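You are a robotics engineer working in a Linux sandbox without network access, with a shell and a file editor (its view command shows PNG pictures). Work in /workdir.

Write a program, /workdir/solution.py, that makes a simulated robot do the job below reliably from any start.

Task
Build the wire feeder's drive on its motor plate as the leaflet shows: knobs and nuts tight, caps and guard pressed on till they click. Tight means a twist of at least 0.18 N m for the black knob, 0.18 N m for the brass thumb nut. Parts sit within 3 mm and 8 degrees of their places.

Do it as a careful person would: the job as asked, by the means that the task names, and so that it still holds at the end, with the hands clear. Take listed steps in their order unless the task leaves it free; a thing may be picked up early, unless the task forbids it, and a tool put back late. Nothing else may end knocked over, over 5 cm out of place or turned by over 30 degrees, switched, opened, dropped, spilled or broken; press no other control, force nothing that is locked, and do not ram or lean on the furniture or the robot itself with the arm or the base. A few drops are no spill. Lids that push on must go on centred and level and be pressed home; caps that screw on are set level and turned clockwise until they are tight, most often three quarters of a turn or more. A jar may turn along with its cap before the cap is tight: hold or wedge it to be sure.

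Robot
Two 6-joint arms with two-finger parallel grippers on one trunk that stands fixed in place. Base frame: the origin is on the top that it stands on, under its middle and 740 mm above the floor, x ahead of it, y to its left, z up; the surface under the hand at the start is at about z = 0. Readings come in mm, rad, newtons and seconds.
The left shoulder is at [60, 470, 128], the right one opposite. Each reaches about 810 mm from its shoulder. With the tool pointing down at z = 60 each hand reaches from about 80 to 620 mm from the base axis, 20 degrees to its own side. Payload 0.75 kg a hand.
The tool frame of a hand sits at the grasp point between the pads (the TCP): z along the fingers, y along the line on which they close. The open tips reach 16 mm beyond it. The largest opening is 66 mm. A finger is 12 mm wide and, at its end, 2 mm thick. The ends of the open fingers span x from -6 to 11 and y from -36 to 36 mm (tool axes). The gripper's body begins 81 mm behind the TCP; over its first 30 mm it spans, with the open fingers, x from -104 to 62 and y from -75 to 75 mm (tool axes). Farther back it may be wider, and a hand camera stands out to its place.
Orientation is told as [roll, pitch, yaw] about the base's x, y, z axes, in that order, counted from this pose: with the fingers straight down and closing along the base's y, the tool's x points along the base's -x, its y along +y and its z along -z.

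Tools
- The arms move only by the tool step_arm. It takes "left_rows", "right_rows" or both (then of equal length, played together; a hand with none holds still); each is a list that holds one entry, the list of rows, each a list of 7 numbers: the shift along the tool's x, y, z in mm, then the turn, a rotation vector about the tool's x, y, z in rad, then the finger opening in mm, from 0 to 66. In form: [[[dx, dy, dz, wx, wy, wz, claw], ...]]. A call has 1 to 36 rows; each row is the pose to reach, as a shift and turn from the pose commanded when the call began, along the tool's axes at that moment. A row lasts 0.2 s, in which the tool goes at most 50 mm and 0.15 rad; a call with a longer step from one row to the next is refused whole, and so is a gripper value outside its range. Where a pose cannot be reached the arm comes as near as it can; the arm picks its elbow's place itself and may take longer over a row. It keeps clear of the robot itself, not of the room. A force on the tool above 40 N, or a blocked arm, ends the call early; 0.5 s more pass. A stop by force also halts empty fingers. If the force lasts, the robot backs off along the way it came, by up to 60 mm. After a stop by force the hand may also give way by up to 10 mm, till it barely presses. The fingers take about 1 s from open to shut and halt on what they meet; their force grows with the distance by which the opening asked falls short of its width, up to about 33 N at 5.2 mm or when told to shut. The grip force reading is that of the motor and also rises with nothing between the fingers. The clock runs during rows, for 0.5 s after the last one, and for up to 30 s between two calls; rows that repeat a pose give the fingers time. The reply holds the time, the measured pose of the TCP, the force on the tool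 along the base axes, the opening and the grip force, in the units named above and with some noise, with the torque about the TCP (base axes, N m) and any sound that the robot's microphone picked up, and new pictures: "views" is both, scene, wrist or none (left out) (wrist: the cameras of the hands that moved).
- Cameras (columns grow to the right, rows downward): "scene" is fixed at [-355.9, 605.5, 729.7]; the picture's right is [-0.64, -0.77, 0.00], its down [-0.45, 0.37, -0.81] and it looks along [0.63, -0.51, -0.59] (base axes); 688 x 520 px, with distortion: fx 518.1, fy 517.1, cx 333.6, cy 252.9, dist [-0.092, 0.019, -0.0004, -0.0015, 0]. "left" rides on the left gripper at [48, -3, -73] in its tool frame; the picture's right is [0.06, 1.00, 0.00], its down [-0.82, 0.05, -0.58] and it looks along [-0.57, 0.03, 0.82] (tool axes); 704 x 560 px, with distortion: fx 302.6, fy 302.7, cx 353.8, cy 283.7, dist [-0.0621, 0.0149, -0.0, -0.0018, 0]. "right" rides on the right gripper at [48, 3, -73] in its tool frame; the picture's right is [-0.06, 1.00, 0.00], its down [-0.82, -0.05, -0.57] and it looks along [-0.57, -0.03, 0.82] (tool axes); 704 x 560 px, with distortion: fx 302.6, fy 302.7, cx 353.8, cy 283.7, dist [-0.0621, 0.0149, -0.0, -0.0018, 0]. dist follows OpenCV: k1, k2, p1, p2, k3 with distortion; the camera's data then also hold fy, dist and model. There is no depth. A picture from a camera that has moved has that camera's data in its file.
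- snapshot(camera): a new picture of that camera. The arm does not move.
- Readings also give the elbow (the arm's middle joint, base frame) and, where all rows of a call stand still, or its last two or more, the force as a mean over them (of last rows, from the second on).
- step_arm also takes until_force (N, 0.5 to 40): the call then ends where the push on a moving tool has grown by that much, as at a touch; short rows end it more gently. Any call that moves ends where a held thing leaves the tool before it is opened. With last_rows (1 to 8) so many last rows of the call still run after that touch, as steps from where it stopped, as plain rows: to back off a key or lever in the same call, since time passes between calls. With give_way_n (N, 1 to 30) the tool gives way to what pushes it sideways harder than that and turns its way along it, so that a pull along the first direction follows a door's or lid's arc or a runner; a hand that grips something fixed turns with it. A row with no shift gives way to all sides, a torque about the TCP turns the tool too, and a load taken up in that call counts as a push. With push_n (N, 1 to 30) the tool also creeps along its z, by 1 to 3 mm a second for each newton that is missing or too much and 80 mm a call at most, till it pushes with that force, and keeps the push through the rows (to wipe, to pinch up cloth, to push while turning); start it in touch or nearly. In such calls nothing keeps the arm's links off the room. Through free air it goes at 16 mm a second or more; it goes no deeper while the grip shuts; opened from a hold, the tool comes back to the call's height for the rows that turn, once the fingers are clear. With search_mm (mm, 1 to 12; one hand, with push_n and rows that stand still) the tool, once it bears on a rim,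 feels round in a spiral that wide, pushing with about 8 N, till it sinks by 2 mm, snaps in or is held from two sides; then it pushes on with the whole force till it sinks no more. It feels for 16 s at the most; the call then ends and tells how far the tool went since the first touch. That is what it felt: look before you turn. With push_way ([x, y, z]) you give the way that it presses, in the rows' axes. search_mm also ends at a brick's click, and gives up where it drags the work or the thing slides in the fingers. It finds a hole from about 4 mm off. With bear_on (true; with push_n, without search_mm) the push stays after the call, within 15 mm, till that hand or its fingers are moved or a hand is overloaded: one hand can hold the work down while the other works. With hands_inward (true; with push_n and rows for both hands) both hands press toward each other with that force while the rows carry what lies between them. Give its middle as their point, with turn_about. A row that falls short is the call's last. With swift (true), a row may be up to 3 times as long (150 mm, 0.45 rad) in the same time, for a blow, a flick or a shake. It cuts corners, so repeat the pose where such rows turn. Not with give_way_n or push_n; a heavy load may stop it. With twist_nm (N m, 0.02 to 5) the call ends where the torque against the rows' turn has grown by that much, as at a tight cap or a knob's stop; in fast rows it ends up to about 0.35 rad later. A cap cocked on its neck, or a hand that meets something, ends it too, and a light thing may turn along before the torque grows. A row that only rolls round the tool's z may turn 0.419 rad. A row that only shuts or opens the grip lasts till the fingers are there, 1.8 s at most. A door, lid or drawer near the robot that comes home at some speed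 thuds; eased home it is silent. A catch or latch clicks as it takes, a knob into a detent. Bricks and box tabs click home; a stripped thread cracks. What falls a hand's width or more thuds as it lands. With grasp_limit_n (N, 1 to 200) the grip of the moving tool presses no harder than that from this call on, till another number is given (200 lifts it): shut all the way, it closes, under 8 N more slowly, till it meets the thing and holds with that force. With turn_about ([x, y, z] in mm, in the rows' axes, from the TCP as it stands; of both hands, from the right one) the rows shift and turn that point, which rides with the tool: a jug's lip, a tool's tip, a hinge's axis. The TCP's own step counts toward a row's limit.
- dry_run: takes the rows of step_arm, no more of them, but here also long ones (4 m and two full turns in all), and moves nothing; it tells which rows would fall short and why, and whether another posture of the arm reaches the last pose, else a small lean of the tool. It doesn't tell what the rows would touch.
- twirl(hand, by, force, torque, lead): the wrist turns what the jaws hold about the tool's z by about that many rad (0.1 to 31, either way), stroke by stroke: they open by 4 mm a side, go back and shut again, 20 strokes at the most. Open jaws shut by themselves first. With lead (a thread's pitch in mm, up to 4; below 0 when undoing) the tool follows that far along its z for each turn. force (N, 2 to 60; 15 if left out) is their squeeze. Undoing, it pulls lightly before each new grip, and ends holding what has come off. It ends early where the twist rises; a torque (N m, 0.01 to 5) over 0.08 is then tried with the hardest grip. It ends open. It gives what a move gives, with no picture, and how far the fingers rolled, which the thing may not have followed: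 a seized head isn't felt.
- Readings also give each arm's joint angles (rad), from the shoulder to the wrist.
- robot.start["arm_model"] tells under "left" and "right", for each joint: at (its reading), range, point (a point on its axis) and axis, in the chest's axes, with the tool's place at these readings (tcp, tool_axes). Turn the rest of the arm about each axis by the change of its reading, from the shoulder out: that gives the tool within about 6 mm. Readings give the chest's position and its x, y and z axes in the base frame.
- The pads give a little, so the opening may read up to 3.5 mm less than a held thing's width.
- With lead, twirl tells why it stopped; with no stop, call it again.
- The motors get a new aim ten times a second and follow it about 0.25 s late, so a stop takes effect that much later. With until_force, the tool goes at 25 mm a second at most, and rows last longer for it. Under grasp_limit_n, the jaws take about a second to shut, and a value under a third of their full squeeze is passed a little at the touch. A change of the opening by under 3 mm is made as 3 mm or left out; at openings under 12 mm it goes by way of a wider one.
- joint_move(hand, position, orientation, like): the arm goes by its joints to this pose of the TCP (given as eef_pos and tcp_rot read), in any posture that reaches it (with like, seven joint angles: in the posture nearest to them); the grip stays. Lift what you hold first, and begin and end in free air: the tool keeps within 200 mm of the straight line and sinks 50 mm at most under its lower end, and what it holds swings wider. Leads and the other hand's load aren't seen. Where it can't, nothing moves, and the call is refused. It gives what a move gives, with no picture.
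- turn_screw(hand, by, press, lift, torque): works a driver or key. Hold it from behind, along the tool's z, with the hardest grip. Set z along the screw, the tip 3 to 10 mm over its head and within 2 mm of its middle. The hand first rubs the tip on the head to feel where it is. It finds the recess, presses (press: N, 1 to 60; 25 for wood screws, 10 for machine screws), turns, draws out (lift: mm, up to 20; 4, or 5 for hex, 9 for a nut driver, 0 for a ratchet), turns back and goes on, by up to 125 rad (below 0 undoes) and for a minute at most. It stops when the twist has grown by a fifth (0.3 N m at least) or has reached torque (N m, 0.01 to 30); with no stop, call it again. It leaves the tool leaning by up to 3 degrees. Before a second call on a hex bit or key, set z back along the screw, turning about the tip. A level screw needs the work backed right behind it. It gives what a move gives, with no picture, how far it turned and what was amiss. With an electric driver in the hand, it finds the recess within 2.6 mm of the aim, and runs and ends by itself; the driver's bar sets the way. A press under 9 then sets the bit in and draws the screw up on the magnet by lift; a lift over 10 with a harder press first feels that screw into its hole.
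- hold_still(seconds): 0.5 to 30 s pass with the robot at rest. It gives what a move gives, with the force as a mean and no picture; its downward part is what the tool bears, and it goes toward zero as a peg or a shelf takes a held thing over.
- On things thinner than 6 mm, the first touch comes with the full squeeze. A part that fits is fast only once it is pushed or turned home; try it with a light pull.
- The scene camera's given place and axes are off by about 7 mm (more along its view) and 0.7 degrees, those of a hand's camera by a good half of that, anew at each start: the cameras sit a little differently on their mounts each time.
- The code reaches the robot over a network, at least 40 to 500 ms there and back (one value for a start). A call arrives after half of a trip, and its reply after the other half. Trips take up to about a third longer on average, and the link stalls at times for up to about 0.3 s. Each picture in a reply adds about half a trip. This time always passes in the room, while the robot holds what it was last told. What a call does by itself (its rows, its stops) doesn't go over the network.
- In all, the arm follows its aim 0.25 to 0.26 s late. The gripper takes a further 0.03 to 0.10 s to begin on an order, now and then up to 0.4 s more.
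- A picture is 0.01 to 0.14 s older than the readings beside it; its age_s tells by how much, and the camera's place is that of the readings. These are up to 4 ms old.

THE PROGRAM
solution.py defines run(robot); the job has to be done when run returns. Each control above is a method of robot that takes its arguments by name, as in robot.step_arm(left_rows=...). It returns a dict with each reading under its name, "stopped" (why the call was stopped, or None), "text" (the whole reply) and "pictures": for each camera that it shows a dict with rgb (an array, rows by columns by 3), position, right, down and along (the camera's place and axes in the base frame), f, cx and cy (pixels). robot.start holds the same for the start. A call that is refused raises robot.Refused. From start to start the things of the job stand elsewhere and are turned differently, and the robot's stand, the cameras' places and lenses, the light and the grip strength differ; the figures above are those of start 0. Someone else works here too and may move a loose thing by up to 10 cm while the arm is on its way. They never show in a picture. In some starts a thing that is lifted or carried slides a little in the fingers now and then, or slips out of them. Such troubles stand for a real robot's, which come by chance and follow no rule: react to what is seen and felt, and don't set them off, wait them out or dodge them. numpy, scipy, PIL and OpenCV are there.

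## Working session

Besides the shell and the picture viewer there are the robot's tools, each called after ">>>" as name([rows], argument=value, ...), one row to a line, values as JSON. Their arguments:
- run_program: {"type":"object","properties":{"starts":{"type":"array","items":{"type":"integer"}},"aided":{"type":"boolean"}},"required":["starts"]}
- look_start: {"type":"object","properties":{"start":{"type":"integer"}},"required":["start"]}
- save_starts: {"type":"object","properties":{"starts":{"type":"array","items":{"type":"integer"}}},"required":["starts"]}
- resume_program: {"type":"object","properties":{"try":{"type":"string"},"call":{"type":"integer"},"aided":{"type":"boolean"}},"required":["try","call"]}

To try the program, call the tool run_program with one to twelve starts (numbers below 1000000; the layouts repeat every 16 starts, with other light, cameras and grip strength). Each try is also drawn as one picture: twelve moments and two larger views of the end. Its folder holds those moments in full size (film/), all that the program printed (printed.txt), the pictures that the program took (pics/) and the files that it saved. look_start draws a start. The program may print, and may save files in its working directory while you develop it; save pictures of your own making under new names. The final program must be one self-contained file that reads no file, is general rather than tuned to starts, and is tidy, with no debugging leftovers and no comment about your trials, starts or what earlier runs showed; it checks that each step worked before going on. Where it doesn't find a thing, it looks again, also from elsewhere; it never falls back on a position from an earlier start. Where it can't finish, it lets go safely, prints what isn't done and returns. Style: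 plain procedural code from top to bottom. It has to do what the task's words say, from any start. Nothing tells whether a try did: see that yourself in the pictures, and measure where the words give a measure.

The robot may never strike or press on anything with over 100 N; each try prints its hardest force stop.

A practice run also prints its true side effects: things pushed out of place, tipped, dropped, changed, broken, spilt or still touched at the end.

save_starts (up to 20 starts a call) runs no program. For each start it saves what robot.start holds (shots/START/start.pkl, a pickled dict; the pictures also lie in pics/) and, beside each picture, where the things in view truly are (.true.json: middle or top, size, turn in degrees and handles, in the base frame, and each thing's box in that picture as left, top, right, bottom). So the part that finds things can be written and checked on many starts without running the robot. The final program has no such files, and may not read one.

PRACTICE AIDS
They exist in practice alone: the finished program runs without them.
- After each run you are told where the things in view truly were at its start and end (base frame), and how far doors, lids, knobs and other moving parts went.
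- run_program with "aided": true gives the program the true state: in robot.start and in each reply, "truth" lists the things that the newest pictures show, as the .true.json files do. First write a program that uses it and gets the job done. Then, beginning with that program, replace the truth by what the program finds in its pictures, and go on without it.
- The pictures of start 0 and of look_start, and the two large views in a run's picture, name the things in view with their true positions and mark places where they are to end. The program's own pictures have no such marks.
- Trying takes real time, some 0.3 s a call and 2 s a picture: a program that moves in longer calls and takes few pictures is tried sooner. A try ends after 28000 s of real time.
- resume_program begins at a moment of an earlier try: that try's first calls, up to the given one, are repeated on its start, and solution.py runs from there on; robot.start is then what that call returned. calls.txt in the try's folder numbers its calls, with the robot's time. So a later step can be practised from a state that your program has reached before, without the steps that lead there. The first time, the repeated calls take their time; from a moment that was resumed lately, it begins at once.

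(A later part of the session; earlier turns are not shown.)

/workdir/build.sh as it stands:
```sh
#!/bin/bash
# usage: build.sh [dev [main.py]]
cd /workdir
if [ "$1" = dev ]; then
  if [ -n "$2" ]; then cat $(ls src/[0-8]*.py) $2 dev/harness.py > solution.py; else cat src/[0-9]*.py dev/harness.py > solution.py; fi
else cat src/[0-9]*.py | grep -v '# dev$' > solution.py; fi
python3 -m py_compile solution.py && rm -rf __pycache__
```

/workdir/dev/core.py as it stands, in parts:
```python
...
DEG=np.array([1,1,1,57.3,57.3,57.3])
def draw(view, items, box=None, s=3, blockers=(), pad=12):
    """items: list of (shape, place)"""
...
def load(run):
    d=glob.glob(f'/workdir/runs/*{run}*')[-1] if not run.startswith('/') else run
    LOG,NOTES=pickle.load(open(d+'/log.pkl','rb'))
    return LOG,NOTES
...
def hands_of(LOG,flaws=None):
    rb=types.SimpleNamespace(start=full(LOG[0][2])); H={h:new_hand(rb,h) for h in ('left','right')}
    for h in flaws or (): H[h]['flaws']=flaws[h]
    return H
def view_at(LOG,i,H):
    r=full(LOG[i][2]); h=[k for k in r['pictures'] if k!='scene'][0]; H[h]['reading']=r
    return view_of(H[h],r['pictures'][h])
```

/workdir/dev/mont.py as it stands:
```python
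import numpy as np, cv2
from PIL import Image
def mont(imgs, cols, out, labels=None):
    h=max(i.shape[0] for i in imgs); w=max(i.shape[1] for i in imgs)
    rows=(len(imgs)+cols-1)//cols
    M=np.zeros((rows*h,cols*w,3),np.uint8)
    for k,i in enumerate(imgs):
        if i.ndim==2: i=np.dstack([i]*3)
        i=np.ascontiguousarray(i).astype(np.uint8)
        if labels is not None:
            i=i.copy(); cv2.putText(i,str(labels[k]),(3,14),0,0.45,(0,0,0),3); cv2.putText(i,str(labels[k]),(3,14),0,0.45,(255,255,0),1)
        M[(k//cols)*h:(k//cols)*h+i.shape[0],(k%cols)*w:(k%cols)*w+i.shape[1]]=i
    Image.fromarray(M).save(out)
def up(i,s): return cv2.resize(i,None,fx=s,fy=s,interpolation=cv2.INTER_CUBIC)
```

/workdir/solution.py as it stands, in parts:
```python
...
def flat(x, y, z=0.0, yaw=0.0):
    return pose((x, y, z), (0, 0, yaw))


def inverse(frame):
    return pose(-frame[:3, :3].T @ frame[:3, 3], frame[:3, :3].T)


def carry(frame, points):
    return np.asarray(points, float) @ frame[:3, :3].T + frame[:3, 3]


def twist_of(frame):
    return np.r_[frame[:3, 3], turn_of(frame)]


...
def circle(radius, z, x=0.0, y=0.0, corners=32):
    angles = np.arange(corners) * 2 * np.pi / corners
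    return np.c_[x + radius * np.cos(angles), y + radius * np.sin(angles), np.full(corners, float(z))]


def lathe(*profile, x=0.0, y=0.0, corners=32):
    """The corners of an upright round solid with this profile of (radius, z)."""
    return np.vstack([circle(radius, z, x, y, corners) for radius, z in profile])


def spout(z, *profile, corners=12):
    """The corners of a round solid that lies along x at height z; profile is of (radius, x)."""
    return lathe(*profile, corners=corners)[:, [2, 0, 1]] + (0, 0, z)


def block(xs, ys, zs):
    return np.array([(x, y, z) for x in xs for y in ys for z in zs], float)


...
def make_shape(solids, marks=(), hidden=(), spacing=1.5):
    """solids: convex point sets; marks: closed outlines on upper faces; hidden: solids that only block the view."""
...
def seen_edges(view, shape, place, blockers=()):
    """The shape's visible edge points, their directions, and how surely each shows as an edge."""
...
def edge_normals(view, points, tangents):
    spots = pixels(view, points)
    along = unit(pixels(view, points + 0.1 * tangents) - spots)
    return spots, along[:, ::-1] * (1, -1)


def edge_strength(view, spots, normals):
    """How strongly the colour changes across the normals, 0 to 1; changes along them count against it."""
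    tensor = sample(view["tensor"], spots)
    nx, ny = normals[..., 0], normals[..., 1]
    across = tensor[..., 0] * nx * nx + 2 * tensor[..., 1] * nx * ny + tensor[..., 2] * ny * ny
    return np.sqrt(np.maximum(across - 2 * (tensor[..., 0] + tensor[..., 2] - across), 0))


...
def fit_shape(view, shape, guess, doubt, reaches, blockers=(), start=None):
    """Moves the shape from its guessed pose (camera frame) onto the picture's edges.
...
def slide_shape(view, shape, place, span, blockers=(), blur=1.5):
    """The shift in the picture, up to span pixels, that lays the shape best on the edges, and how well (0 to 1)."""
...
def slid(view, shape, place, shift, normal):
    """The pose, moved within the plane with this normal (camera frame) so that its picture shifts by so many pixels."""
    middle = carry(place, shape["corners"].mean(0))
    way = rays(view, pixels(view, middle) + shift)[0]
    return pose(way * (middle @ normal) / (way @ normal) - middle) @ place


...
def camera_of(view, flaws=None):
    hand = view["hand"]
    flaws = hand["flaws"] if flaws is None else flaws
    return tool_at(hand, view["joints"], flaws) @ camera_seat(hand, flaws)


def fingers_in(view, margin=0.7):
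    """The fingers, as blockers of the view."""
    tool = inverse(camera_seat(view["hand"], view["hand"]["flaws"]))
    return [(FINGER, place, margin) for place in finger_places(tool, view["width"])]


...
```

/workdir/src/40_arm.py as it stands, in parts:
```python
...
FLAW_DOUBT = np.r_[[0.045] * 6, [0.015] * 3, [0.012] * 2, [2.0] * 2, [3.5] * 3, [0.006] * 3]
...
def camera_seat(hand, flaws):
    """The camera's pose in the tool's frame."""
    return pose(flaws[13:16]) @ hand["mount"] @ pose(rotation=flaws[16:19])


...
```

>>> run_program(starts=[3,0,11,7,14,25], aided=true)

```text
start 3: the program ran to its end; ended at 992 s after 369 calls; force stops 0; side effects: none; picture: runs/008_start3/film.png
truly, at the start (base frame, mm): brass pinion middle [410.0, 355.0, 10.0], turned 70.0 degrees; blue inlet guide middle [117.0, 197.0, 14.0], turned 52.0 degrees; black middle guide middle [435.0, -315.0, 14.0], turned 75.0 degrees; brass outlet guide middle [235.0, -358.0, 14.0], turned -37.0 degrees; white gear middle [258.0, 246.0, 11.0], turned 159.0 degrees; yellow drive roll middle [407.0, -9.0, 6.0], turned -130.0 degrees; green pressure arm middle [398.0, -100.0, 16.0], turned -114.0 degrees; silver pressure roll middle [309.0, 67.0, 6.0], turned -155.0 degrees; white gear middle [377.0, -345.0, 11.0], turned -91.0 degrees; yellow drive roll middle [361.0, -443.0, 6.0], turned -33.0 degrees; green pressure arm middle [228.0, -430.0, 16.0], turned -135.0 degrees; silver pressure roll middle [81.0, -149.0, 6.0], turned -151.0 degrees; black knob middle [426.0, 164.0, 14.0], turned -61.0 degrees; red cap middle [108.0, 249.0, 7.0], turned -145.0 degrees; brass thumb nut middle [324.0, 1.0, 9.0], turned -116.0 degrees; black knob middle [225.0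, -229.0, 14.0], turned -125.0 degrees
truly, at the end (base frame, mm): blue inlet guide middle [117.0, 197.0, 14.0], turned 52.0 degrees; black middle guide middle [435.0, -315.0, 14.0], turned 75.0 degrees; brass outlet guide middle [235.0, -358.0, 14.0], turned -37.0 degrees; white gear middle [258.0, 246.0, 11.0], turned 159.0 degrees; yellow drive roll middle [407.0, -9.0, 6.0], turned -130.0 degrees; green pressure arm middle [398.0, -100.0, 16.0], turned -114.0 degrees; silver pressure roll middle [309.0, 67.0, 6.0], turned -155.0 degrees; white gear middle [377.0, -345.0, 11.0], turned -91.0 degrees; yellow drive roll middle [361.0, -443.0, 6.0], turned -33.0 degrees; green pressure arm middle [228.0, -430.0, 16.0], turned -135.0 degrees; silver pressure roll middle [81.0, -149.0, 6.0], turned -151.0 degrees; black knob middle [426.0, 164.0, 14.0], turned -61.0 degrees; red cap middle [108.0, 249.0, 7.0], turned -145.0 degrees; brass thumb nut middle [324.0, 1.0, 9.0], turned -116.0 degrees; black knob middle [225.0, -229.0, 14.0], turned -125.0 degrees; red cap middle [210.0, 121.0, 7.0], turned 121.0 degrees
[370] True [215.01 -44.19  50.     0.     0.     0.  ]
cpu 15

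start 0: the program ran to its end; ended at 156 s after 61 calls; force stops 0; side effects: none; picture: runs/008_start0/film.png
truly, at the start (base frame, mm): brass pinion middle [460.0, 466.0, 10.0], turned 3.0 degrees; blue inlet guide middle [431.0, 142.0, 14.0], turned 4.0 degrees; black middle guide middle [147.0, -109.0, 14.0], turned 175.0 degrees; brass outlet guide middle [181.0, -347.0, 14.0], turned -5.0 degrees; white gear middle [270.0, 351.0, 11.0], turned -32.0 degrees; yellow drive roll middle [378.0, 271.0, 6.0], turned 135.0 degrees; green pressure arm middle [483.0, 351.0, 16.0], turned -175.0 degrees; silver pressure roll middle [163.0, 234.0, 6.0], turned 1.0 degrees; white gear middle [189.0, -190.0, 11.0], turned -33.0 degrees; yellow drive roll middle [204.0, -97.0, 6.0], turned 17.0 degrees; green pressure arm middle [488.0, -270.0, 16.0], turned 56.0 degrees; silver pressure roll middle [278.0, -214.0, 6.0], turned -61.0 degrees; black knob middle [453.0, -28.0, 14.0], turned 66.0 degrees; red cap middle [450.0, 83.0, 7.0], turned 43.0 degrees; brass thumb nut middle [408.0, 445.0, 9.0], turned 134.0 degrees; black knob middle [368.0, -112.0, 14.0], turned 6.0 degrees
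truly, at the end (base frame, mm): brass pinion middle [460.0, 466.0, 10.0], turned 3.0 degrees; blue inlet guide middle [431.0, 142.0, 14.0], turned 4.0 degrees; black middle guide middle [147.0, -109.0, 14.0], turned 175.0 degrees; brass outlet guide middle [181.0, -347.0, 14.0], turned -5.0 degrees; white gear middle [270.0, 351.0, 11.0], turned -32.0 degrees; yellow drive roll middle [378.0, 271.0, 6.0], turned 135.0 degrees; green pressure arm middle [483.0, 351.0, 16.0], turned -175.0 degrees; silver pressure roll middle [163.0, 234.0, 6.0], turned 1.0 degrees; white gear middle [189.0, -190.0, 11.0], turned -33.0 degrees; yellow drive roll middle [204.0, -97.0, 6.0], turned 17.0 degrees; green pressure arm middle [488.0, -270.0, 16.0], turned 56.0 degrees; silver pressure roll middle [278.0, -214.0, 6.0], turned -61.0 degrees; black knob middle [453.0, -28.0, 14.0], turned 66.0 degrees; red cap middle [450.0, 83.0, 7.0], turned 43.0 degrees; brass thumb nut middle [408.0, 445.0, 9.0], turned 134.0 degrees; black knob middle [368.0, -112.0, 14.0], turned 6.0 degrees
[62] True [272.03 101.91  50.     0.     0.    -0.  ]
cpu 10

start 11: the program ran to its end; ended at 141 s after 61 calls; force stops 0; side effects: none; picture: runs/008_start11/film.png
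truly, at the start (base frame, mm): brass pinion middle [277.0, 297.0, 10.0], turned -17.0 degrees; blue inlet guide middle [306.0, 524.0, 14.0], turned 127.0 degrees; brass outlet guide middle [441.0, -262.0, 14.0], turned 81.0 degrees; white gear middle [213.0, 440.0, 11.0], turned 53.0 degrees; yellow drive roll middle [445.0, 117.0, 6.0], turned 144.0 degrees; green pressure arm middle [492.0, 391.0, 16.0], turned -11.0 degrees; silver pressure roll middle [436.0, 181.0, 6.0], turned -75.0 degrees; white gear middle [385.0, 7.0, 11.0], turned -166.0 degrees; yellow drive roll middle [361.0, -234.0, 6.0], turned -63.0 degrees; green pressure arm middle [259.0, -107.0, 16.0], turned 113.0 degrees; silver pressure roll middle [192.0, -71.0, 6.0], turned 3.0 degrees; black knob middle [360.0, 310.0, 14.0], turned -180.0 degrees; red cap middle [353.0, 461.0, 7.0], turned 2.0 degrees; brass thumb nut middle [136.0, 218.0, 9.0], turned 31.0 degrees; black knob middle [98.0, -150.0, 14.0], turned -103.0 degrees; red cap middle [486.0, 253.0, 7.0], turned 62.0 degrees
truly, at the end (base frame, mm): brass pinion middle [277.0, 297.0, 10.0], turned -17.0 degrees; blue inlet guide middle [306.0, 524.0, 14.0], turned 127.0 degrees; brass outlet guide middle [441.0, -262.0, 14.0], turned 81.0 degrees; white gear middle [213.0, 440.0, 11.0], turned 53.0 degrees; yellow drive roll middle [445.0, 117.0, 6.0], turned 144.0 degrees; green pressure arm middle [492.0, 391.0, 16.0], turned -11.0 degrees; silver pressure roll middle [436.0, 181.0, 6.0], turned -75.0 degrees; white gear middle [385.0, 7.0, 11.0], turned -166.0 degrees; yellow drive roll middle [361.0, -234.0, 6.0], turned -63.0 degrees; green pressure arm middle [259.0, -107.0, 16.0], turned 113.0 degrees; silver pressure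 roll middle [192.0, -71.0, 6.0], turned 3.0 degrees; black knob middle [360.0, 310.0, 14.0], turned -180.0 degrees; red cap middle [353.0, 461.0, 7.0], turned 2.0 degrees; brass thumb nut middle [136.0, 218.0, 9.0], turned 31.0 degrees; black knob middle [98.0, -150.0, 14.0], turned -103.0 degrees; red cap middle [486.0, 253.0, 7.0], turned 62.0 degrees
[62] True [266.33  98.18  50.     0.     0.    -0.01]
cpu 10

start 7: the program ran to its end; ended at 168 s after 63 calls; force stops 0; side effects: none; picture: runs/008_start7/film.png
truly, at the start (base frame, mm): brass pinion middle [180.0, 294.0, 10.0], turned 16.0 degrees; blue inlet guide middle [388.0, 181.0, 14.0], turned 170.0 degrees; black middle guide middle [224.0, -145.0, 14.0], turned 105.0 degrees; brass outlet guide middle [267.0, -306.0, 14.0], turned 104.0 degrees; white gear middle [475.0, 17.0, 11.0], turned 89.0 degrees; yellow drive roll middle [320.0, 283.0, 6.0], turned -66.0 degrees; green pressure arm middle [437.0, 100.0, 16.0], turned -98.0 degrees; silver pressure roll middle [471.0, 174.0, 6.0], turned 67.0 degrees; white gear middle [114.0, -343.0, 11.0], turned -135.0 degrees; yellow drive roll middle [390.0, -369.0, 6.0], turned -94.0 degrees; green pressure arm middle [471.0, -297.0, 16.0], turned -53.0 degrees; silver pressure roll middle [405.0, -80.0, 6.0], turned 148.0 degrees; black knob middle [166.0, 158.0, 14.0], turned 138.0 degrees; red cap middle [510.0, -122.0, 7.0], turned 103.0 degrees; brass thumb nut middle [370.0, 54.0, 9.0], turned 168.0 degrees; black knob middle [98.0, -140.0, 14.0], turned -153.0 degrees
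truly, at the end (base frame, mm): brass pinion middle [180.0, 294.0, 10.0], turned 16.0 degrees; blue inlet guide middle [388.0, 181.0, 14.0], turned 170.0 degrees; black middle guide middle [224.0, -145.0, 14.0], turned 105.0 degrees; brass outlet guide middle [267.0, -306.0, 14.0], turned 104.0 degrees; white gear middle [475.0, 17.0, 11.0], turned 89.0 degrees; yellow drive roll middle [320.0, 283.0, 6.0], turned -66.0 degrees; green pressure arm middle [437.0, 100.0, 16.0], turned -98.0 degrees; silver pressure roll middle [471.0, 174.0, 6.0], turned 67.0 degrees; white gear middle [114.0, -343.0, 11.0], turned -135.0 degrees; yellow drive roll middle [390.0, -369.0, 6.0], turned -94.0 degrees; green pressure arm middle [471.0, -297.0, 16.0], turned -53.0 degrees; silver pressure roll middle [405.0, -80.0, 6.0], turned 148.0 degrees; black knob middle [166.0, 158.0, 14.0], turned 138.0 degrees; red cap middle [510.0, -122.0, 7.0], turned 103.0 degrees; brass thumb nut middle [370.0, 54.0, 9.0], turned 168.0 degrees; black knob middle [98.0, -140.0, 14.0], turned -153.0 degrees
[64] True [266.28   1.06  50.     0.     0.     0.  ]
cpu 9

start 14: the program ran to its end; ended at 155 s after 61 calls; force stops 0; side effects: none; picture: runs/008_start14/film.png
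truly, at the start (base frame, mm): brass pinion middle [383.0, 219.0, 10.0], turned -63.0 degrees; blue inlet guide middle [461.0, 470.0, 14.0], turned 16.0 degrees; black middle guide middle [485.0, 88.0, 14.0], turned -81.0 degrees; brass outlet guide middle [231.0, -79.0, 14.0], turned -139.0 degrees; white gear middle [443.0, 206.0, 11.0], turned 6.0 degrees; yellow drive roll middle [349.0, 286.0, 6.0], turned 57.0 degrees; green pressure arm middle [238.0, 418.0, 16.0], turned 160.0 degrees; silver pressure roll middle [339.0, 377.0, 6.0], turned 4.0 degrees; white gear middle [96.0, -70.0, 11.0], turned 145.0 degrees; yellow drive roll middle [319.0, -114.0, 6.0], turned 16.0 degrees; green pressure arm middle [486.0, -164.0, 16.0], turned 12.0 degrees; silver pressure roll middle [329.0, -347.0, 6.0], turned -145.0 degrees; red cap middle [360.0, 490.0, 7.0], turned -27.0 degrees; brass thumb nut middle [255.0, 317.0, 9.0], turned -149.0 degrees; black knob middle [118.0, -205.0, 14.0], turned -71.0 degrees; red cap middle [269.0, -273.0, 7.0], turned -5.0 degrees
truly, at the end (base frame, mm): brass pinion middle [383.0, 219.0, 10.0], turned -63.0 degrees; blue inlet guide middle [461.0, 470.0, 14.0], turned 16.0 degrees; black middle guide middle [485.0, 88.0, 14.0], turned -81.0 degrees; brass outlet guide middle [231.0, -79.0, 14.0], turned -139.0 degrees; white gear middle [443.0, 206.0, 11.0], turned 6.0 degrees; yellow drive roll middle [349.0, 286.0, 6.0], turned 57.0 degrees; green pressure arm middle [238.0, 418.0, 16.0], turned 160.0 degrees; silver pressure roll middle [339.0, 377.0, 6.0], turned 4.0 degrees; white gear middle [96.0, -70.0, 11.0], turned 145.0 degrees; yellow drive roll middle [319.0, -114.0, 6.0], turned 16.0 degrees; green pressure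 arm middle [486.0, -164.0, 16.0], turned 12.0 degrees; silver pressure roll middle [329.0, -347.0, 6.0], turned -145.0 degrees; black knob middle [134.0, 269.0, 14.0], turned 31.0 degrees; red cap middle [360.0, 490.0, 7.0], turned -27.0 degrees; brass thumb nut middle [255.0, 317.0, 9.0], turned -149.0 degrees; black knob middle [118.0, -205.0, 14.0], turned -71.0 degrees
[62] True [268.29  95.6   50.     0.     0.    -0.01]
cpu 11

start 25: the program ran to its end; ended at 148 s after 62 calls; force stops 0; side effects: none; picture: runs/008_start25/film.png
truly, at the start (base frame, mm): brass pinion middle [206.0, 281.0, 10.0], turned 69.0 degrees; blue inlet guide middle [40.0, 75.0, 14.0], turned 177.0 degrees; black middle guide middle [331.0, -520.0, 14.0], turned 6.0 degrees; brass outlet guide middle [203.0, -309.0, 14.0], turned 119.0 degrees; white gear middle [389.0, 346.0, 11.0], turned 99.0 degrees; yellow drive roll middle [365.0, 9.0, 6.0], turned 56.0 degrees; green pressure arm middle [347.0, 90.0, 16.0], turned -61.0 degrees; silver pressure roll middle [436.0, -49.0, 6.0], turned 31.0 degrees; white gear middle [135.0, -144.0, 11.0], turned 72.0 degrees; yellow drive roll middle [214.0, -453.0, 6.0], turned -154.0 degrees; green pressure arm middle [465.0, -137.0, 16.0], turned 35.0 degrees; silver pressure roll middle [319.0, -379.0, 6.0], turned -63.0 degrees; black knob middle [510.0, 194.0, 14.0], turned -180.0 degrees; red cap middle [198.0, 125.0, 7.0], turned 112.0 degrees; brass thumb nut middle [237.0, 210.0, 9.0], turned -115.0 degrees; black knob middle [405.0, -206.0, 14.0], turned -12.0 degrees
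truly, at the end (base frame, mm): brass pinion middle [206.0, 281.0, 10.0], turned 69.0 degrees; blue inlet guide middle [40.0, 75.0, 14.0], turned 177.0 degrees; black middle guide middle [331.0, -520.0, 14.0], turned 6.0 degrees; white gear middle [389.0, 346.0, 11.0], turned 99.0 degrees; yellow drive roll middle [365.0, 9.0, 6.0], turned 56.0 degrees; green pressure arm middle [347.0, 90.0, 16.0], turned -61.0 degrees; silver pressure roll middle [436.0, -49.0, 6.0], turned 31.0 degrees; white gear middle [135.0, -144.0, 11.0], turned 72.0 degrees; yellow drive roll middle [214.0, -453.0, 6.0], turned -154.0 degrees; green pressure arm middle [465.0, -137.0, 16.0], turned 35.0 degrees; silver pressure roll middle [319.0, -379.0, 6.0], turned -63.0 degrees; black knob middle [510.0, 194.0, 14.0], turned -180.0 degrees; red cap middle [198.0, 125.0, 7.0], turned 112.0 degrees; brass thumb nut middle [237.0, 210.0, 9.0], turned -115.0 degrees; black knob middle [405.0, -206.0, 14.0], turned -12.0 degrees; brass thumb nut middle [314.0, -288.0, 9.0], turned -4.0 degrees
[63] True [266.93 -98.34  50.     0.     0.    -0.  ]
cpu 9
```

```bash
cd /workdir/dev
cat > pshapes2.py <<'E'
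from core import *
import inspect
def gear(R=23,h=10,rh=7.7,rb=4.3): return make_shape([lathe((R,0),(R,h)),lathe((rh,h),(rh,22))],[circle(rb,22)])
def pinion(R=13.5,h=10,rh=7.3,rb=4.2): return make_shape([lathe((R,0),(R,h)),lathe((rh,h),(rh,20))],[circle(rb,20)])
def yellow(R=18,c=1.5,r1=14.7,r2=10.8,rb=8.1): return make_shape([lathe((R-c,0),(R,c),(R,12-c),(R-c,12))],[circle(r1,12),circle(r2,12),circle(rb,12)])
def silver(R=18,c=1.2,r1=14.7,r2=11,rb=4.6): return make_shape([lathe((R-c,0),(R,c),(R,12-c),(R-c,12))],[circle(r1,12),circle(r2,12),circle(rb,12)])
def knob(R=13.3,h=14.4,rs=10,c=2): return make_shape([lathe((rs,0),(rs,h)),lathe((R,h),(R,28-c),(R-c,28))])
def nut(R=12.8,h=7,rs=9.5,c=1.5,d=2,rb=4.3): return make_shape([lathe((rs,0),(rs,h)),lathe((R,h),(R,18-c),(R-d,18))],[circle(rb,18)])
def cap(R=8.8,h=11.9,r2=5): return make_shape([lathe((R,0),(R,h),(r2,13.5),(1,14))])
def guide(L=9,W=7,H=28,z=16.5,n=25,r1=3.4,r2=1.5,rn=4.3,a=16,b=22.4,rh=6.3): return make_shape([block((-L,L),(-W,W),(0,H)),spout(z,(r1,L),(r2,n)),spout(z,(rn,-L),(rn,-a)),spout(z,(rh,-a),(rh,-b))])
def black(L=9,W=7,H=28,z=16,n=18.4,r1=3,r2=1.5): return make_shape([block((-L,L),(-W,W),(0,H)),spout(z,(r1,L),(r2,n)),spout(z,(r1,-L),(r2,-n))])
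def green(rh=11,h=23.3,L=46,w=7.2,hb=9,hp=9.5,rp=12.2,z1=22.5,r1=4,r2=3,rb=4.45): return make_shape([lathe((rh,0),(rh,h)),block((0,L),(-w,w),(0,hb)),lathe((rp,0),(rp,hp),x=L),lathe((r1,hp),(r1,z1),x=L,corners=12),lathe((r2,z1),(r2,31),x=L,corners=12)],[circle(rb,h)])
def guard(x0=-19,x1=-0.5,L=60,h=24,rt=7,Y=60,ht=24,a0=-16,a1=-1,aw=14,ah=35,t=10,tw=14,rb=3.6): return make_shape([block((x0,x1),(-L,L),(0,h)),lathe((rt,0),(rt,ht),y=Y,corners=16),lathe((rt,0),(rt,ht),y=-Y,corners=16),block((a0,a1),(-aw,aw),(h,ah)),block((x1,t),(-tw,tw),(h-2,h))],[circle(rb,ht,y=Y,corners=16),circle(rb,ht,y=-Y,corners=16)])
def defaults(f): return {k:v.default for k,v in inspect.signature(f).parameters.items()}
def score(view,sh,pl,bl=()):
    p,t,w=seen_edges(view,sh,pl,bl); s,n=edge_normals(view,carry(pl,p),t@pl[:3,:3].T)
    return (w*np.sqrt(edge_strength(view,s[None],n[None])[0])).sum()/w.sum()
def tune(f,views,places,guess,doubt,rounds,only=None,P=None):
    P=P or defaults(f); B=[fingers_in(v,1.5) for v in views]
    def ev(P,fit=1):
        sh=f(**P); pl=[fit_shape(v,sh,g,doubt,(1.5,)*fit,b,start=p)[0] for v,p,g,b in zip(views,places,guess,B)]
        return np.mean([score(v,sh,p,b) for v,p,b in zip(views,pl,B)]),pl
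    for st in rounds:
        best,places=ev(P,2)
        for k in only or P:
            for sg in (1,-1):
                moved=False
                for it in range(3):
                    Q=dict(P); Q[k]=round(Q[k]+sg*st,2)
                    try: s,pl=ev(Q)
                    except Exception: break
                    if s>best+1e-4: best,P,moved=s,Q,True; places=pl
                    else: break
                if moved: break
    return P,places,best
E
cat > tuneparts.py <<'E'
from pshapes2 import *
LOG,N=load('008_start3'); _,plate,flaws,S=N[-1][1]; H=hands_of(LOG,flaws)
T=dict(guard=(guard,390,-210,-3),brass=(guide,235,-358,-37),black=(black,435,-315,75),gear=(gear,377,-345,None),yellow=(yellow,361,-443,None),green=(green,228,-430,-135),knob=(knob,225,-229,None),nut=(nut,305,-258,None),silver=(silver,81,-149,None),pinion=(pinion,410,355,None),blue=(guide,117,197,52),cap=(cap,108,249,None))
ims=[]
for k in sys.argv[1:]:
    f,x,y,yaw=T[k]; sh=f(); V=[];PL=[];G=[]
    for n,a,_ in N:
        if a[0]!='close' or a[1]!=k: continue
        v=view_at(LOG,n-1,H); C=camera_of(v); b=fingers_in(v,1.5)
        g=inverse(C)@flat(x,y,0,np.radians(yaw or 0))@(flat(-22,0) if k=='green' else np.eye(4))
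        s,sc=slide_shape(v,sh,g,30,b,blur=2.); g=slid(v,sh,g,s,g[:3,2])
        p,sup,_=fit_shape(v,sh,g,[3,3,.001,.001,.001,.05 if yaw is not None else 1e-4],(5,4,3,2,1.5),b)
        if sup>0.25: V.append(v);PL.append(p);G.append(g)
    P,PL,b=tune(f,V,PL,G,[3,3,.001,.001,.001,.05 if yaw is not None else 1e-4],rounds=(0.7,0.4,0.2,0.1))
    print(k,P,round(b,2)); sh=f(**P)
    W=np.array([twist_of(camera_of(v)@fit_shape(v,sh,p,[3,3,5,.001,.001,.05 if yaw is not None else 1e-4],(2,1.5,1.5),fingers_in(v,1.5))[0])*DEG for v,p in zip(V,PL)]); print('   ',W.mean(0)[[0,1,2,5]],W.std(0)[[0,1,2,5]],len(V))
    ims+=([draw(v,[(sh,p)],s=380 if k in ('guard','green') else 190,pad=6) for v,p in zip(V,PL)]+[np.zeros((5,5,3))]*5)[:5]
mont(ims,5 if k in('guard','green') else 10,'../pics/t.png')
E
time python3 tuneparts.py gear pinion yellow silver knob nut cap brass blue black
```

```text
gear {'R': 24.4, 'h': 9.7, 'rh': 7.7, 'rb': 4.1} 1.71
    [ 375.89 -342.59   -0.02   -0.  ] [2.66 3.62 0.38 0.  ] 5
pinion {'R': 15.5, 'h': 8.4, 'rh': 7.2, 'rb': 4.2} 2.22
    [406.  360.5  -1.1   0. ] [1.83 1.72 0.97 0.  ] 5
yellow {'R': 18.3, 'c': 1.3, 'r1': 15.2, 'r2': 11.3, 'rb': 9.3} 3.06
    [ 360.25 -441.63    0.09    0.  ] [3.12 3.38 0.32 0.  ] 5
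silver {'R': 14.7, 'c': 0.4, 'r1': 14.6, 'r2': 11.5, 'rb': 6.1} 3.58
    [  78.14 -147.32   -0.37    0.  ] [2.46 2.53 0.43 0.  ] 5
knob {'R': 13.3, 'h': 14.6, 'rs': 10.0, 'c': 2.7} 2.81
    [ 222.98 -227.25   -0.55    0.  ] [2.18 2.84 0.76 0.  ] 5
nut {'R': 12.6, 'h': 7.4, 'rs': 8.1, 'c': 0.8, 'd': 0.7, 'rb': 4.2} 2.69
    [ 311.81 -267.67    0.13    0.  ] [2.34 3.18 0.55 0.  ] 5
cap {'R': 8.9, 'h': 12.6, 'r2': 6.9} 2.78
    [104.48 253.03   0.41   0.  ] [0.69 0.75 0.49 0.  ] 5
brass {'L': 8.1, 'W': 6.1, 'H': 27.8, 'z': 15.1, 'n': 23.2, 'r1': 2.4, 'r2': 1.5, 'rn': 4.2, 'a': 15.2, 'b': 21.1, 'rh': 5.6} 1.88
    [ 230.63 -356.63    0.04  -36.07] [2.56 2.44 0.91 0.48] 5
blue {'L': 8.8, 'W': 6.6, 'H': 27.7, 'z': 15.9, 'n': 24.1, 'r1': 3.4, 'r2': 1.6, 'rn': 4.1, 'a': 15.8, 'b': 21.9, 'rh': 6.0} 2.52
    [113.35 200.21  -0.08  52.44] [0.75 0.95 0.46 0.67] 5
black {'L': 8.9, 'W': 6.9, 'H': 27.4, 'z': 15.6, 'n': 18.1, 'r1': 3.5, 'r2': 1.5} 2.91
    [ 435.   -312.      0.01   74.92] [3.32 4.5  0.64 0.25] 5
real	0m16.577s
user	0m16.354s
sys	0m0.311s
```

View /workdir/pics/t.png

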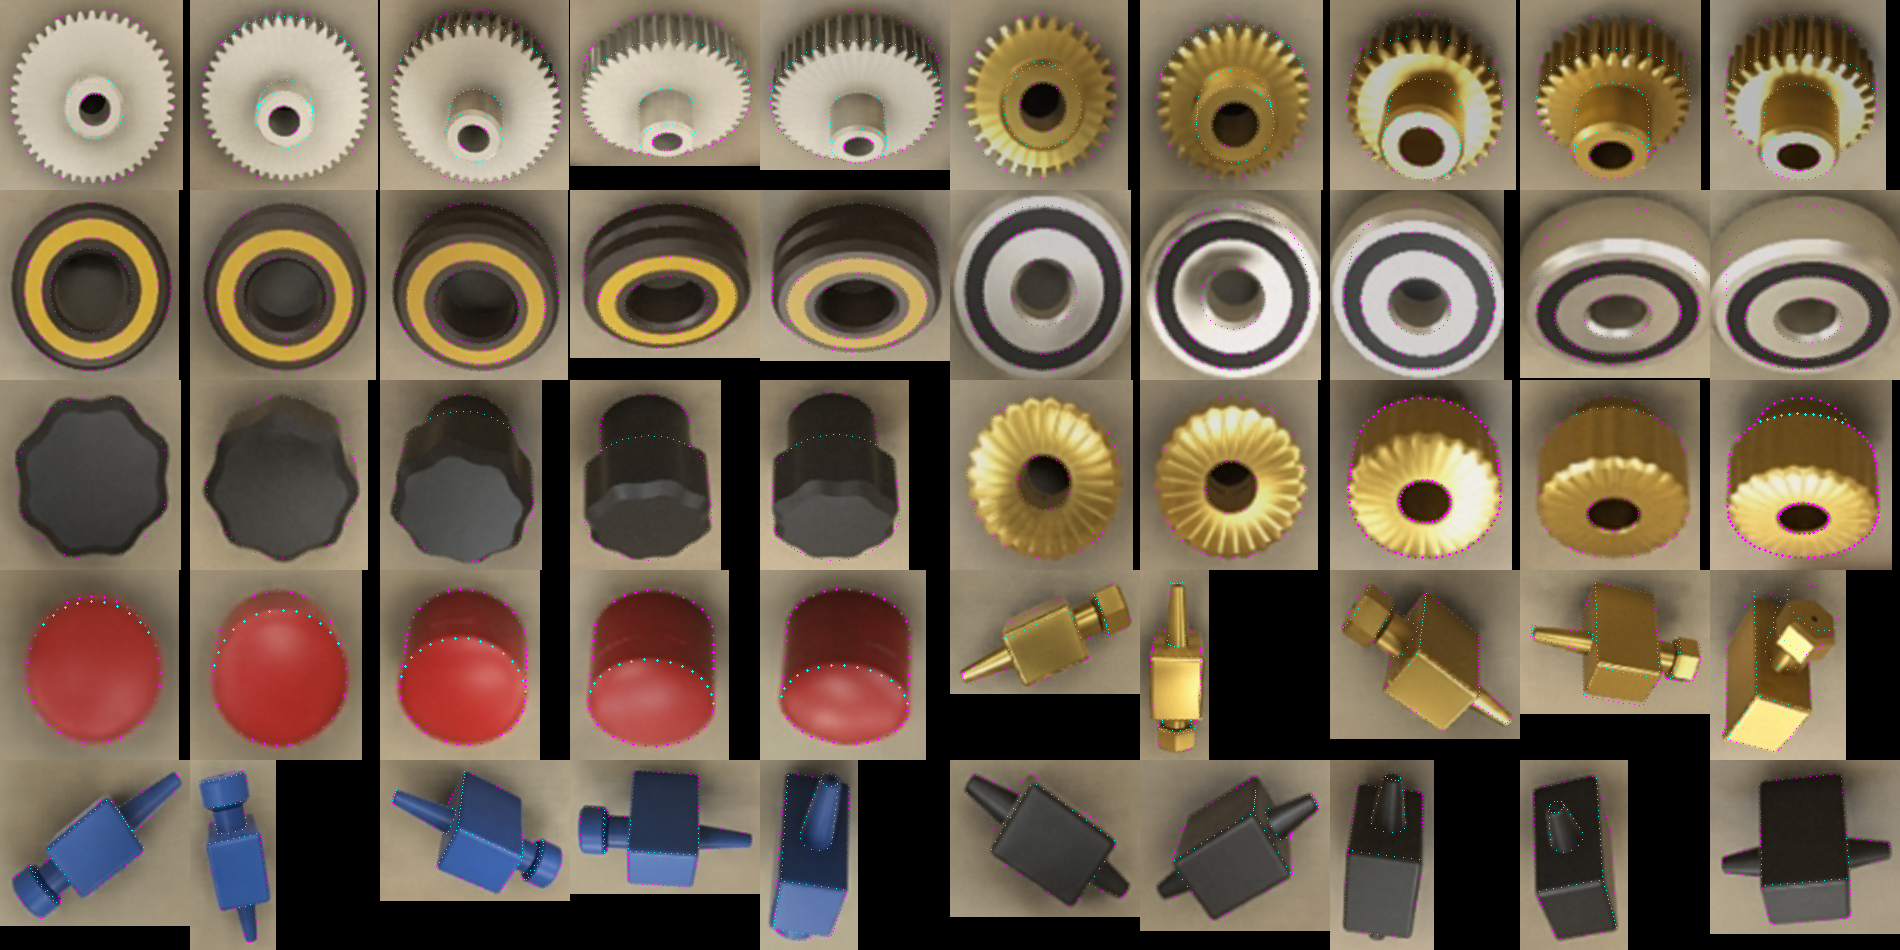

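```bash
cd /workdir/dev && cat > t.py <<'E'
from core import *
for run in ('008_start3','008_start7','008_start14','008_start25','008_start0','008_start11'):
    LOG,N=load(run); _,plate,flaws,S=N[-1][1]; H=hands_of(LOG,flaws)
    print(run,twist_of(plate))
    for h in H:
        print(h,flaws[h]/FLAW_DOUBT)
        for s in S:
            if s['hand']==h: s['hand']=H[h]
        E=np.array([twist_of(inverse(plate)@camera_of(s)@s['place'])*DEG for s in S if s['of']=='plate' and s['hand'] is H[h]])
        F=np.array([twist_of(camera_seat(H[h],H[h]['flaws'])@s['place'])*DEG for s in S if s['of']=='fingers' and s['hand'] is H[h]])
        print('   plate',len(E),np.abs(E).max(0),'fing',len(F),np.median(F,0),np.abs(F).max(0))
E
python3 t.py
```

```text
008_start3 [215.01 -44.19  50.     0.     0.     0.  ]
left [-0.48 -0.04 -0.07  1.81  0.55  1.77  0.08  0.11  0.02  0.61  0.18 -0.61 -0.24 -0.08  1.49 -0.26  0.63 -0.05  0.72]
   plate 9 [0.54 0.49 0.6  0.22 0.31 0.07] fing 9 [ 0.02  0.   -0.    0.12  0.12 -0.01] [0.11 0.11 0.41 0.22 0.2  0.2 ]
right [-0.35 -0.88  0.18  1.26  0.6  -0.59  0.41 -0.34  0.08 -0.6   1.02  1.22  2.07 -0.57  0.44  1.25  1.55  1.27 -1.54]
   plate 10 [3.06 4.4  1.44 0.74 0.82 0.24] fing 7 [ 0.13  0.18  0.19 -0.58  0.68  0.54] [2.42 3.22 8.29 0.63 0.72 0.58]
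008_start7 [266.28   1.06  50.     0.     0.     0.  ]
left [ 0.09 -0.14  0.32 -0.22 -0.17 -1.02  0.15 -0.03 -0.14  0.31 -0.51 -0.55 -0.06  1.1   0.59 -0.83  0.5   0.45  0.46]
   plate 9 [0.37 0.53 0.79 0.26 0.44 0.16] fing 10 [ 0.03 -0.02 -0.06 -0.14  0.13 -0.05] [0.09 0.16 0.32 0.36 0.16 0.16]
right [-0.08 -0.2   0.13  0.65 -0.4   0.69  0.06 -0.09 -0.12 -0.35  0.16 -0.5   0.05 -2.71 -0.25  0.12  0.19 -0.44  0.41]
   plate 10 [0.48 0.7  0.48 0.43 0.23 0.2 ] fing 5 [ 0.05 -0.04 -0.05 -0.34  0.26 -0.15] [0.08 0.19 0.14 0.56 0.36 0.24]
008_start14 [268.29  95.6   50.     0.     0.    -0.01]
left [ 0.16 -0.28  0.05 -1.31 -0.6   0.92  0.07  0.1  -0.01  0.3   0.33 -0.36  0.22  0.96  0.68 -1.09  0.96 -0.25 -0.21]
   plate 9 [0.54 0.7  0.69 0.17 0.48 0.13] fing 9 [ 0.04  0.03 -0.01  0.17  0.19  0.03] [0.09 0.17 0.32 0.35 0.26 0.18]
right [ 0.09 -0.28  0.12 -0.63  0.1   0.22  0.21  0.11 -0.27 -0.8   0.09 -0.45  0.16 -0.08 -0.63 -1.15  1.55 -0.39  0.25]
   plate 10 [0.67 0.56 0.85 0.27 0.34 0.26] fing 11 [ 0.03 -0.01 -0.01 -0.07  0.18 -0.05] [0.09 0.07 0.24 0.25 0.4  0.12]
008_start25 [266.93 -98.34  50.     0.     0.    -0.  ]
left [ 0.04 -0.2   0.34 -0.06 -0.31  1.19  0.2   0.03 -0.26  0.47 -0.37 -0.22 -0.09  1.12  0.38  1.26  0.77  0.13 -0.03]
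   plate 9 [0.28 0.34 0.59 0.28 0.37 0.11] fing 10 [ 0.01 -0.   -0.01 -0.    0.12  0.03] [0.08 0.17 0.25 0.33 0.19 0.23]
right [-0.34 -0.57  0.41  1.14 -0.36 -0.36  0.24 -0.52 -0.15 -0.36  0.89  0.44  0.53 -0.07  1.76 -0.43 -0.33 -0.29  0.22]
   plate 10 [0.6  0.69 0.59 0.42 0.39 0.2 ] fing 8 [-0.06  0.03  0.31 -0.23  0.25 -0.16] [2.61 3.59 8.   0.35 0.47 1.01]
008_start0 [272.03 101.91  50.     0.     0.    -0.  ]
left [-0.59  0.06 -0.06  1.61 -0.7  -0.44  0.11 -0.03  0.04  0.4  -0.32 -0.66  0.68  0.1   0.47 -1.66  1.25  0.32  0.33]
   plate 9 [0.74 1.68 0.67 0.32 0.32 0.15] fing 9 [ 0.03  0.03 -0.04 -0.    0.26 -0.01] [0.09 0.12 0.31 0.28 0.39 0.13]
right [ 0.29  0.22 -0.15 -0.36 -0.63 -0.03 -0.12 -0.05 -0.48 -0.48 -0.66  0.13  0.67  0.99 -0.29 -0.3   0.12 -0.47 -0.52]
   plate 10 [0.81 0.71 0.7  0.4  0.36 0.16] fing 11 [ 0.01 -0.01  0.01  0.08  0.12  0.01] [0.09 0.07 0.21 0.19 0.14 0.09]
008_start11 [266.33  98.18  50.     0.     0.    -0.01]
left [-0.41 -0.29 -0.01  0.27 -0.48  1.32  0.05 -0.02  0.14 -0.01  1.04 -0.51  0.03 -1.17  0.13  1.2   1.23  0.27 -0.73]
   plate 9 [0.43 0.66 0.66 0.23 0.44 0.17] fing 8 [ 0.03  0.04 -0.04  0.16  0.18  0.17] [0.11 0.2  0.27 0.32 0.25 0.24]
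right [-0.43 -0.33 -0.04  0.77  0.87 -0.15  0.35 -0.09 -0.27 -0.38  0.62 -0.55  0.2  -0.46  0.23 -0.09  0.47 -0.6  -0.45]
   plate 10 [0.5  0.44 0.53 0.5  0.23 0.18] fing 11 [0.03 0.02 0.   0.25 0.14 0.04] [0.08 0.2  0.17 0.39 0.23 0.26]
```

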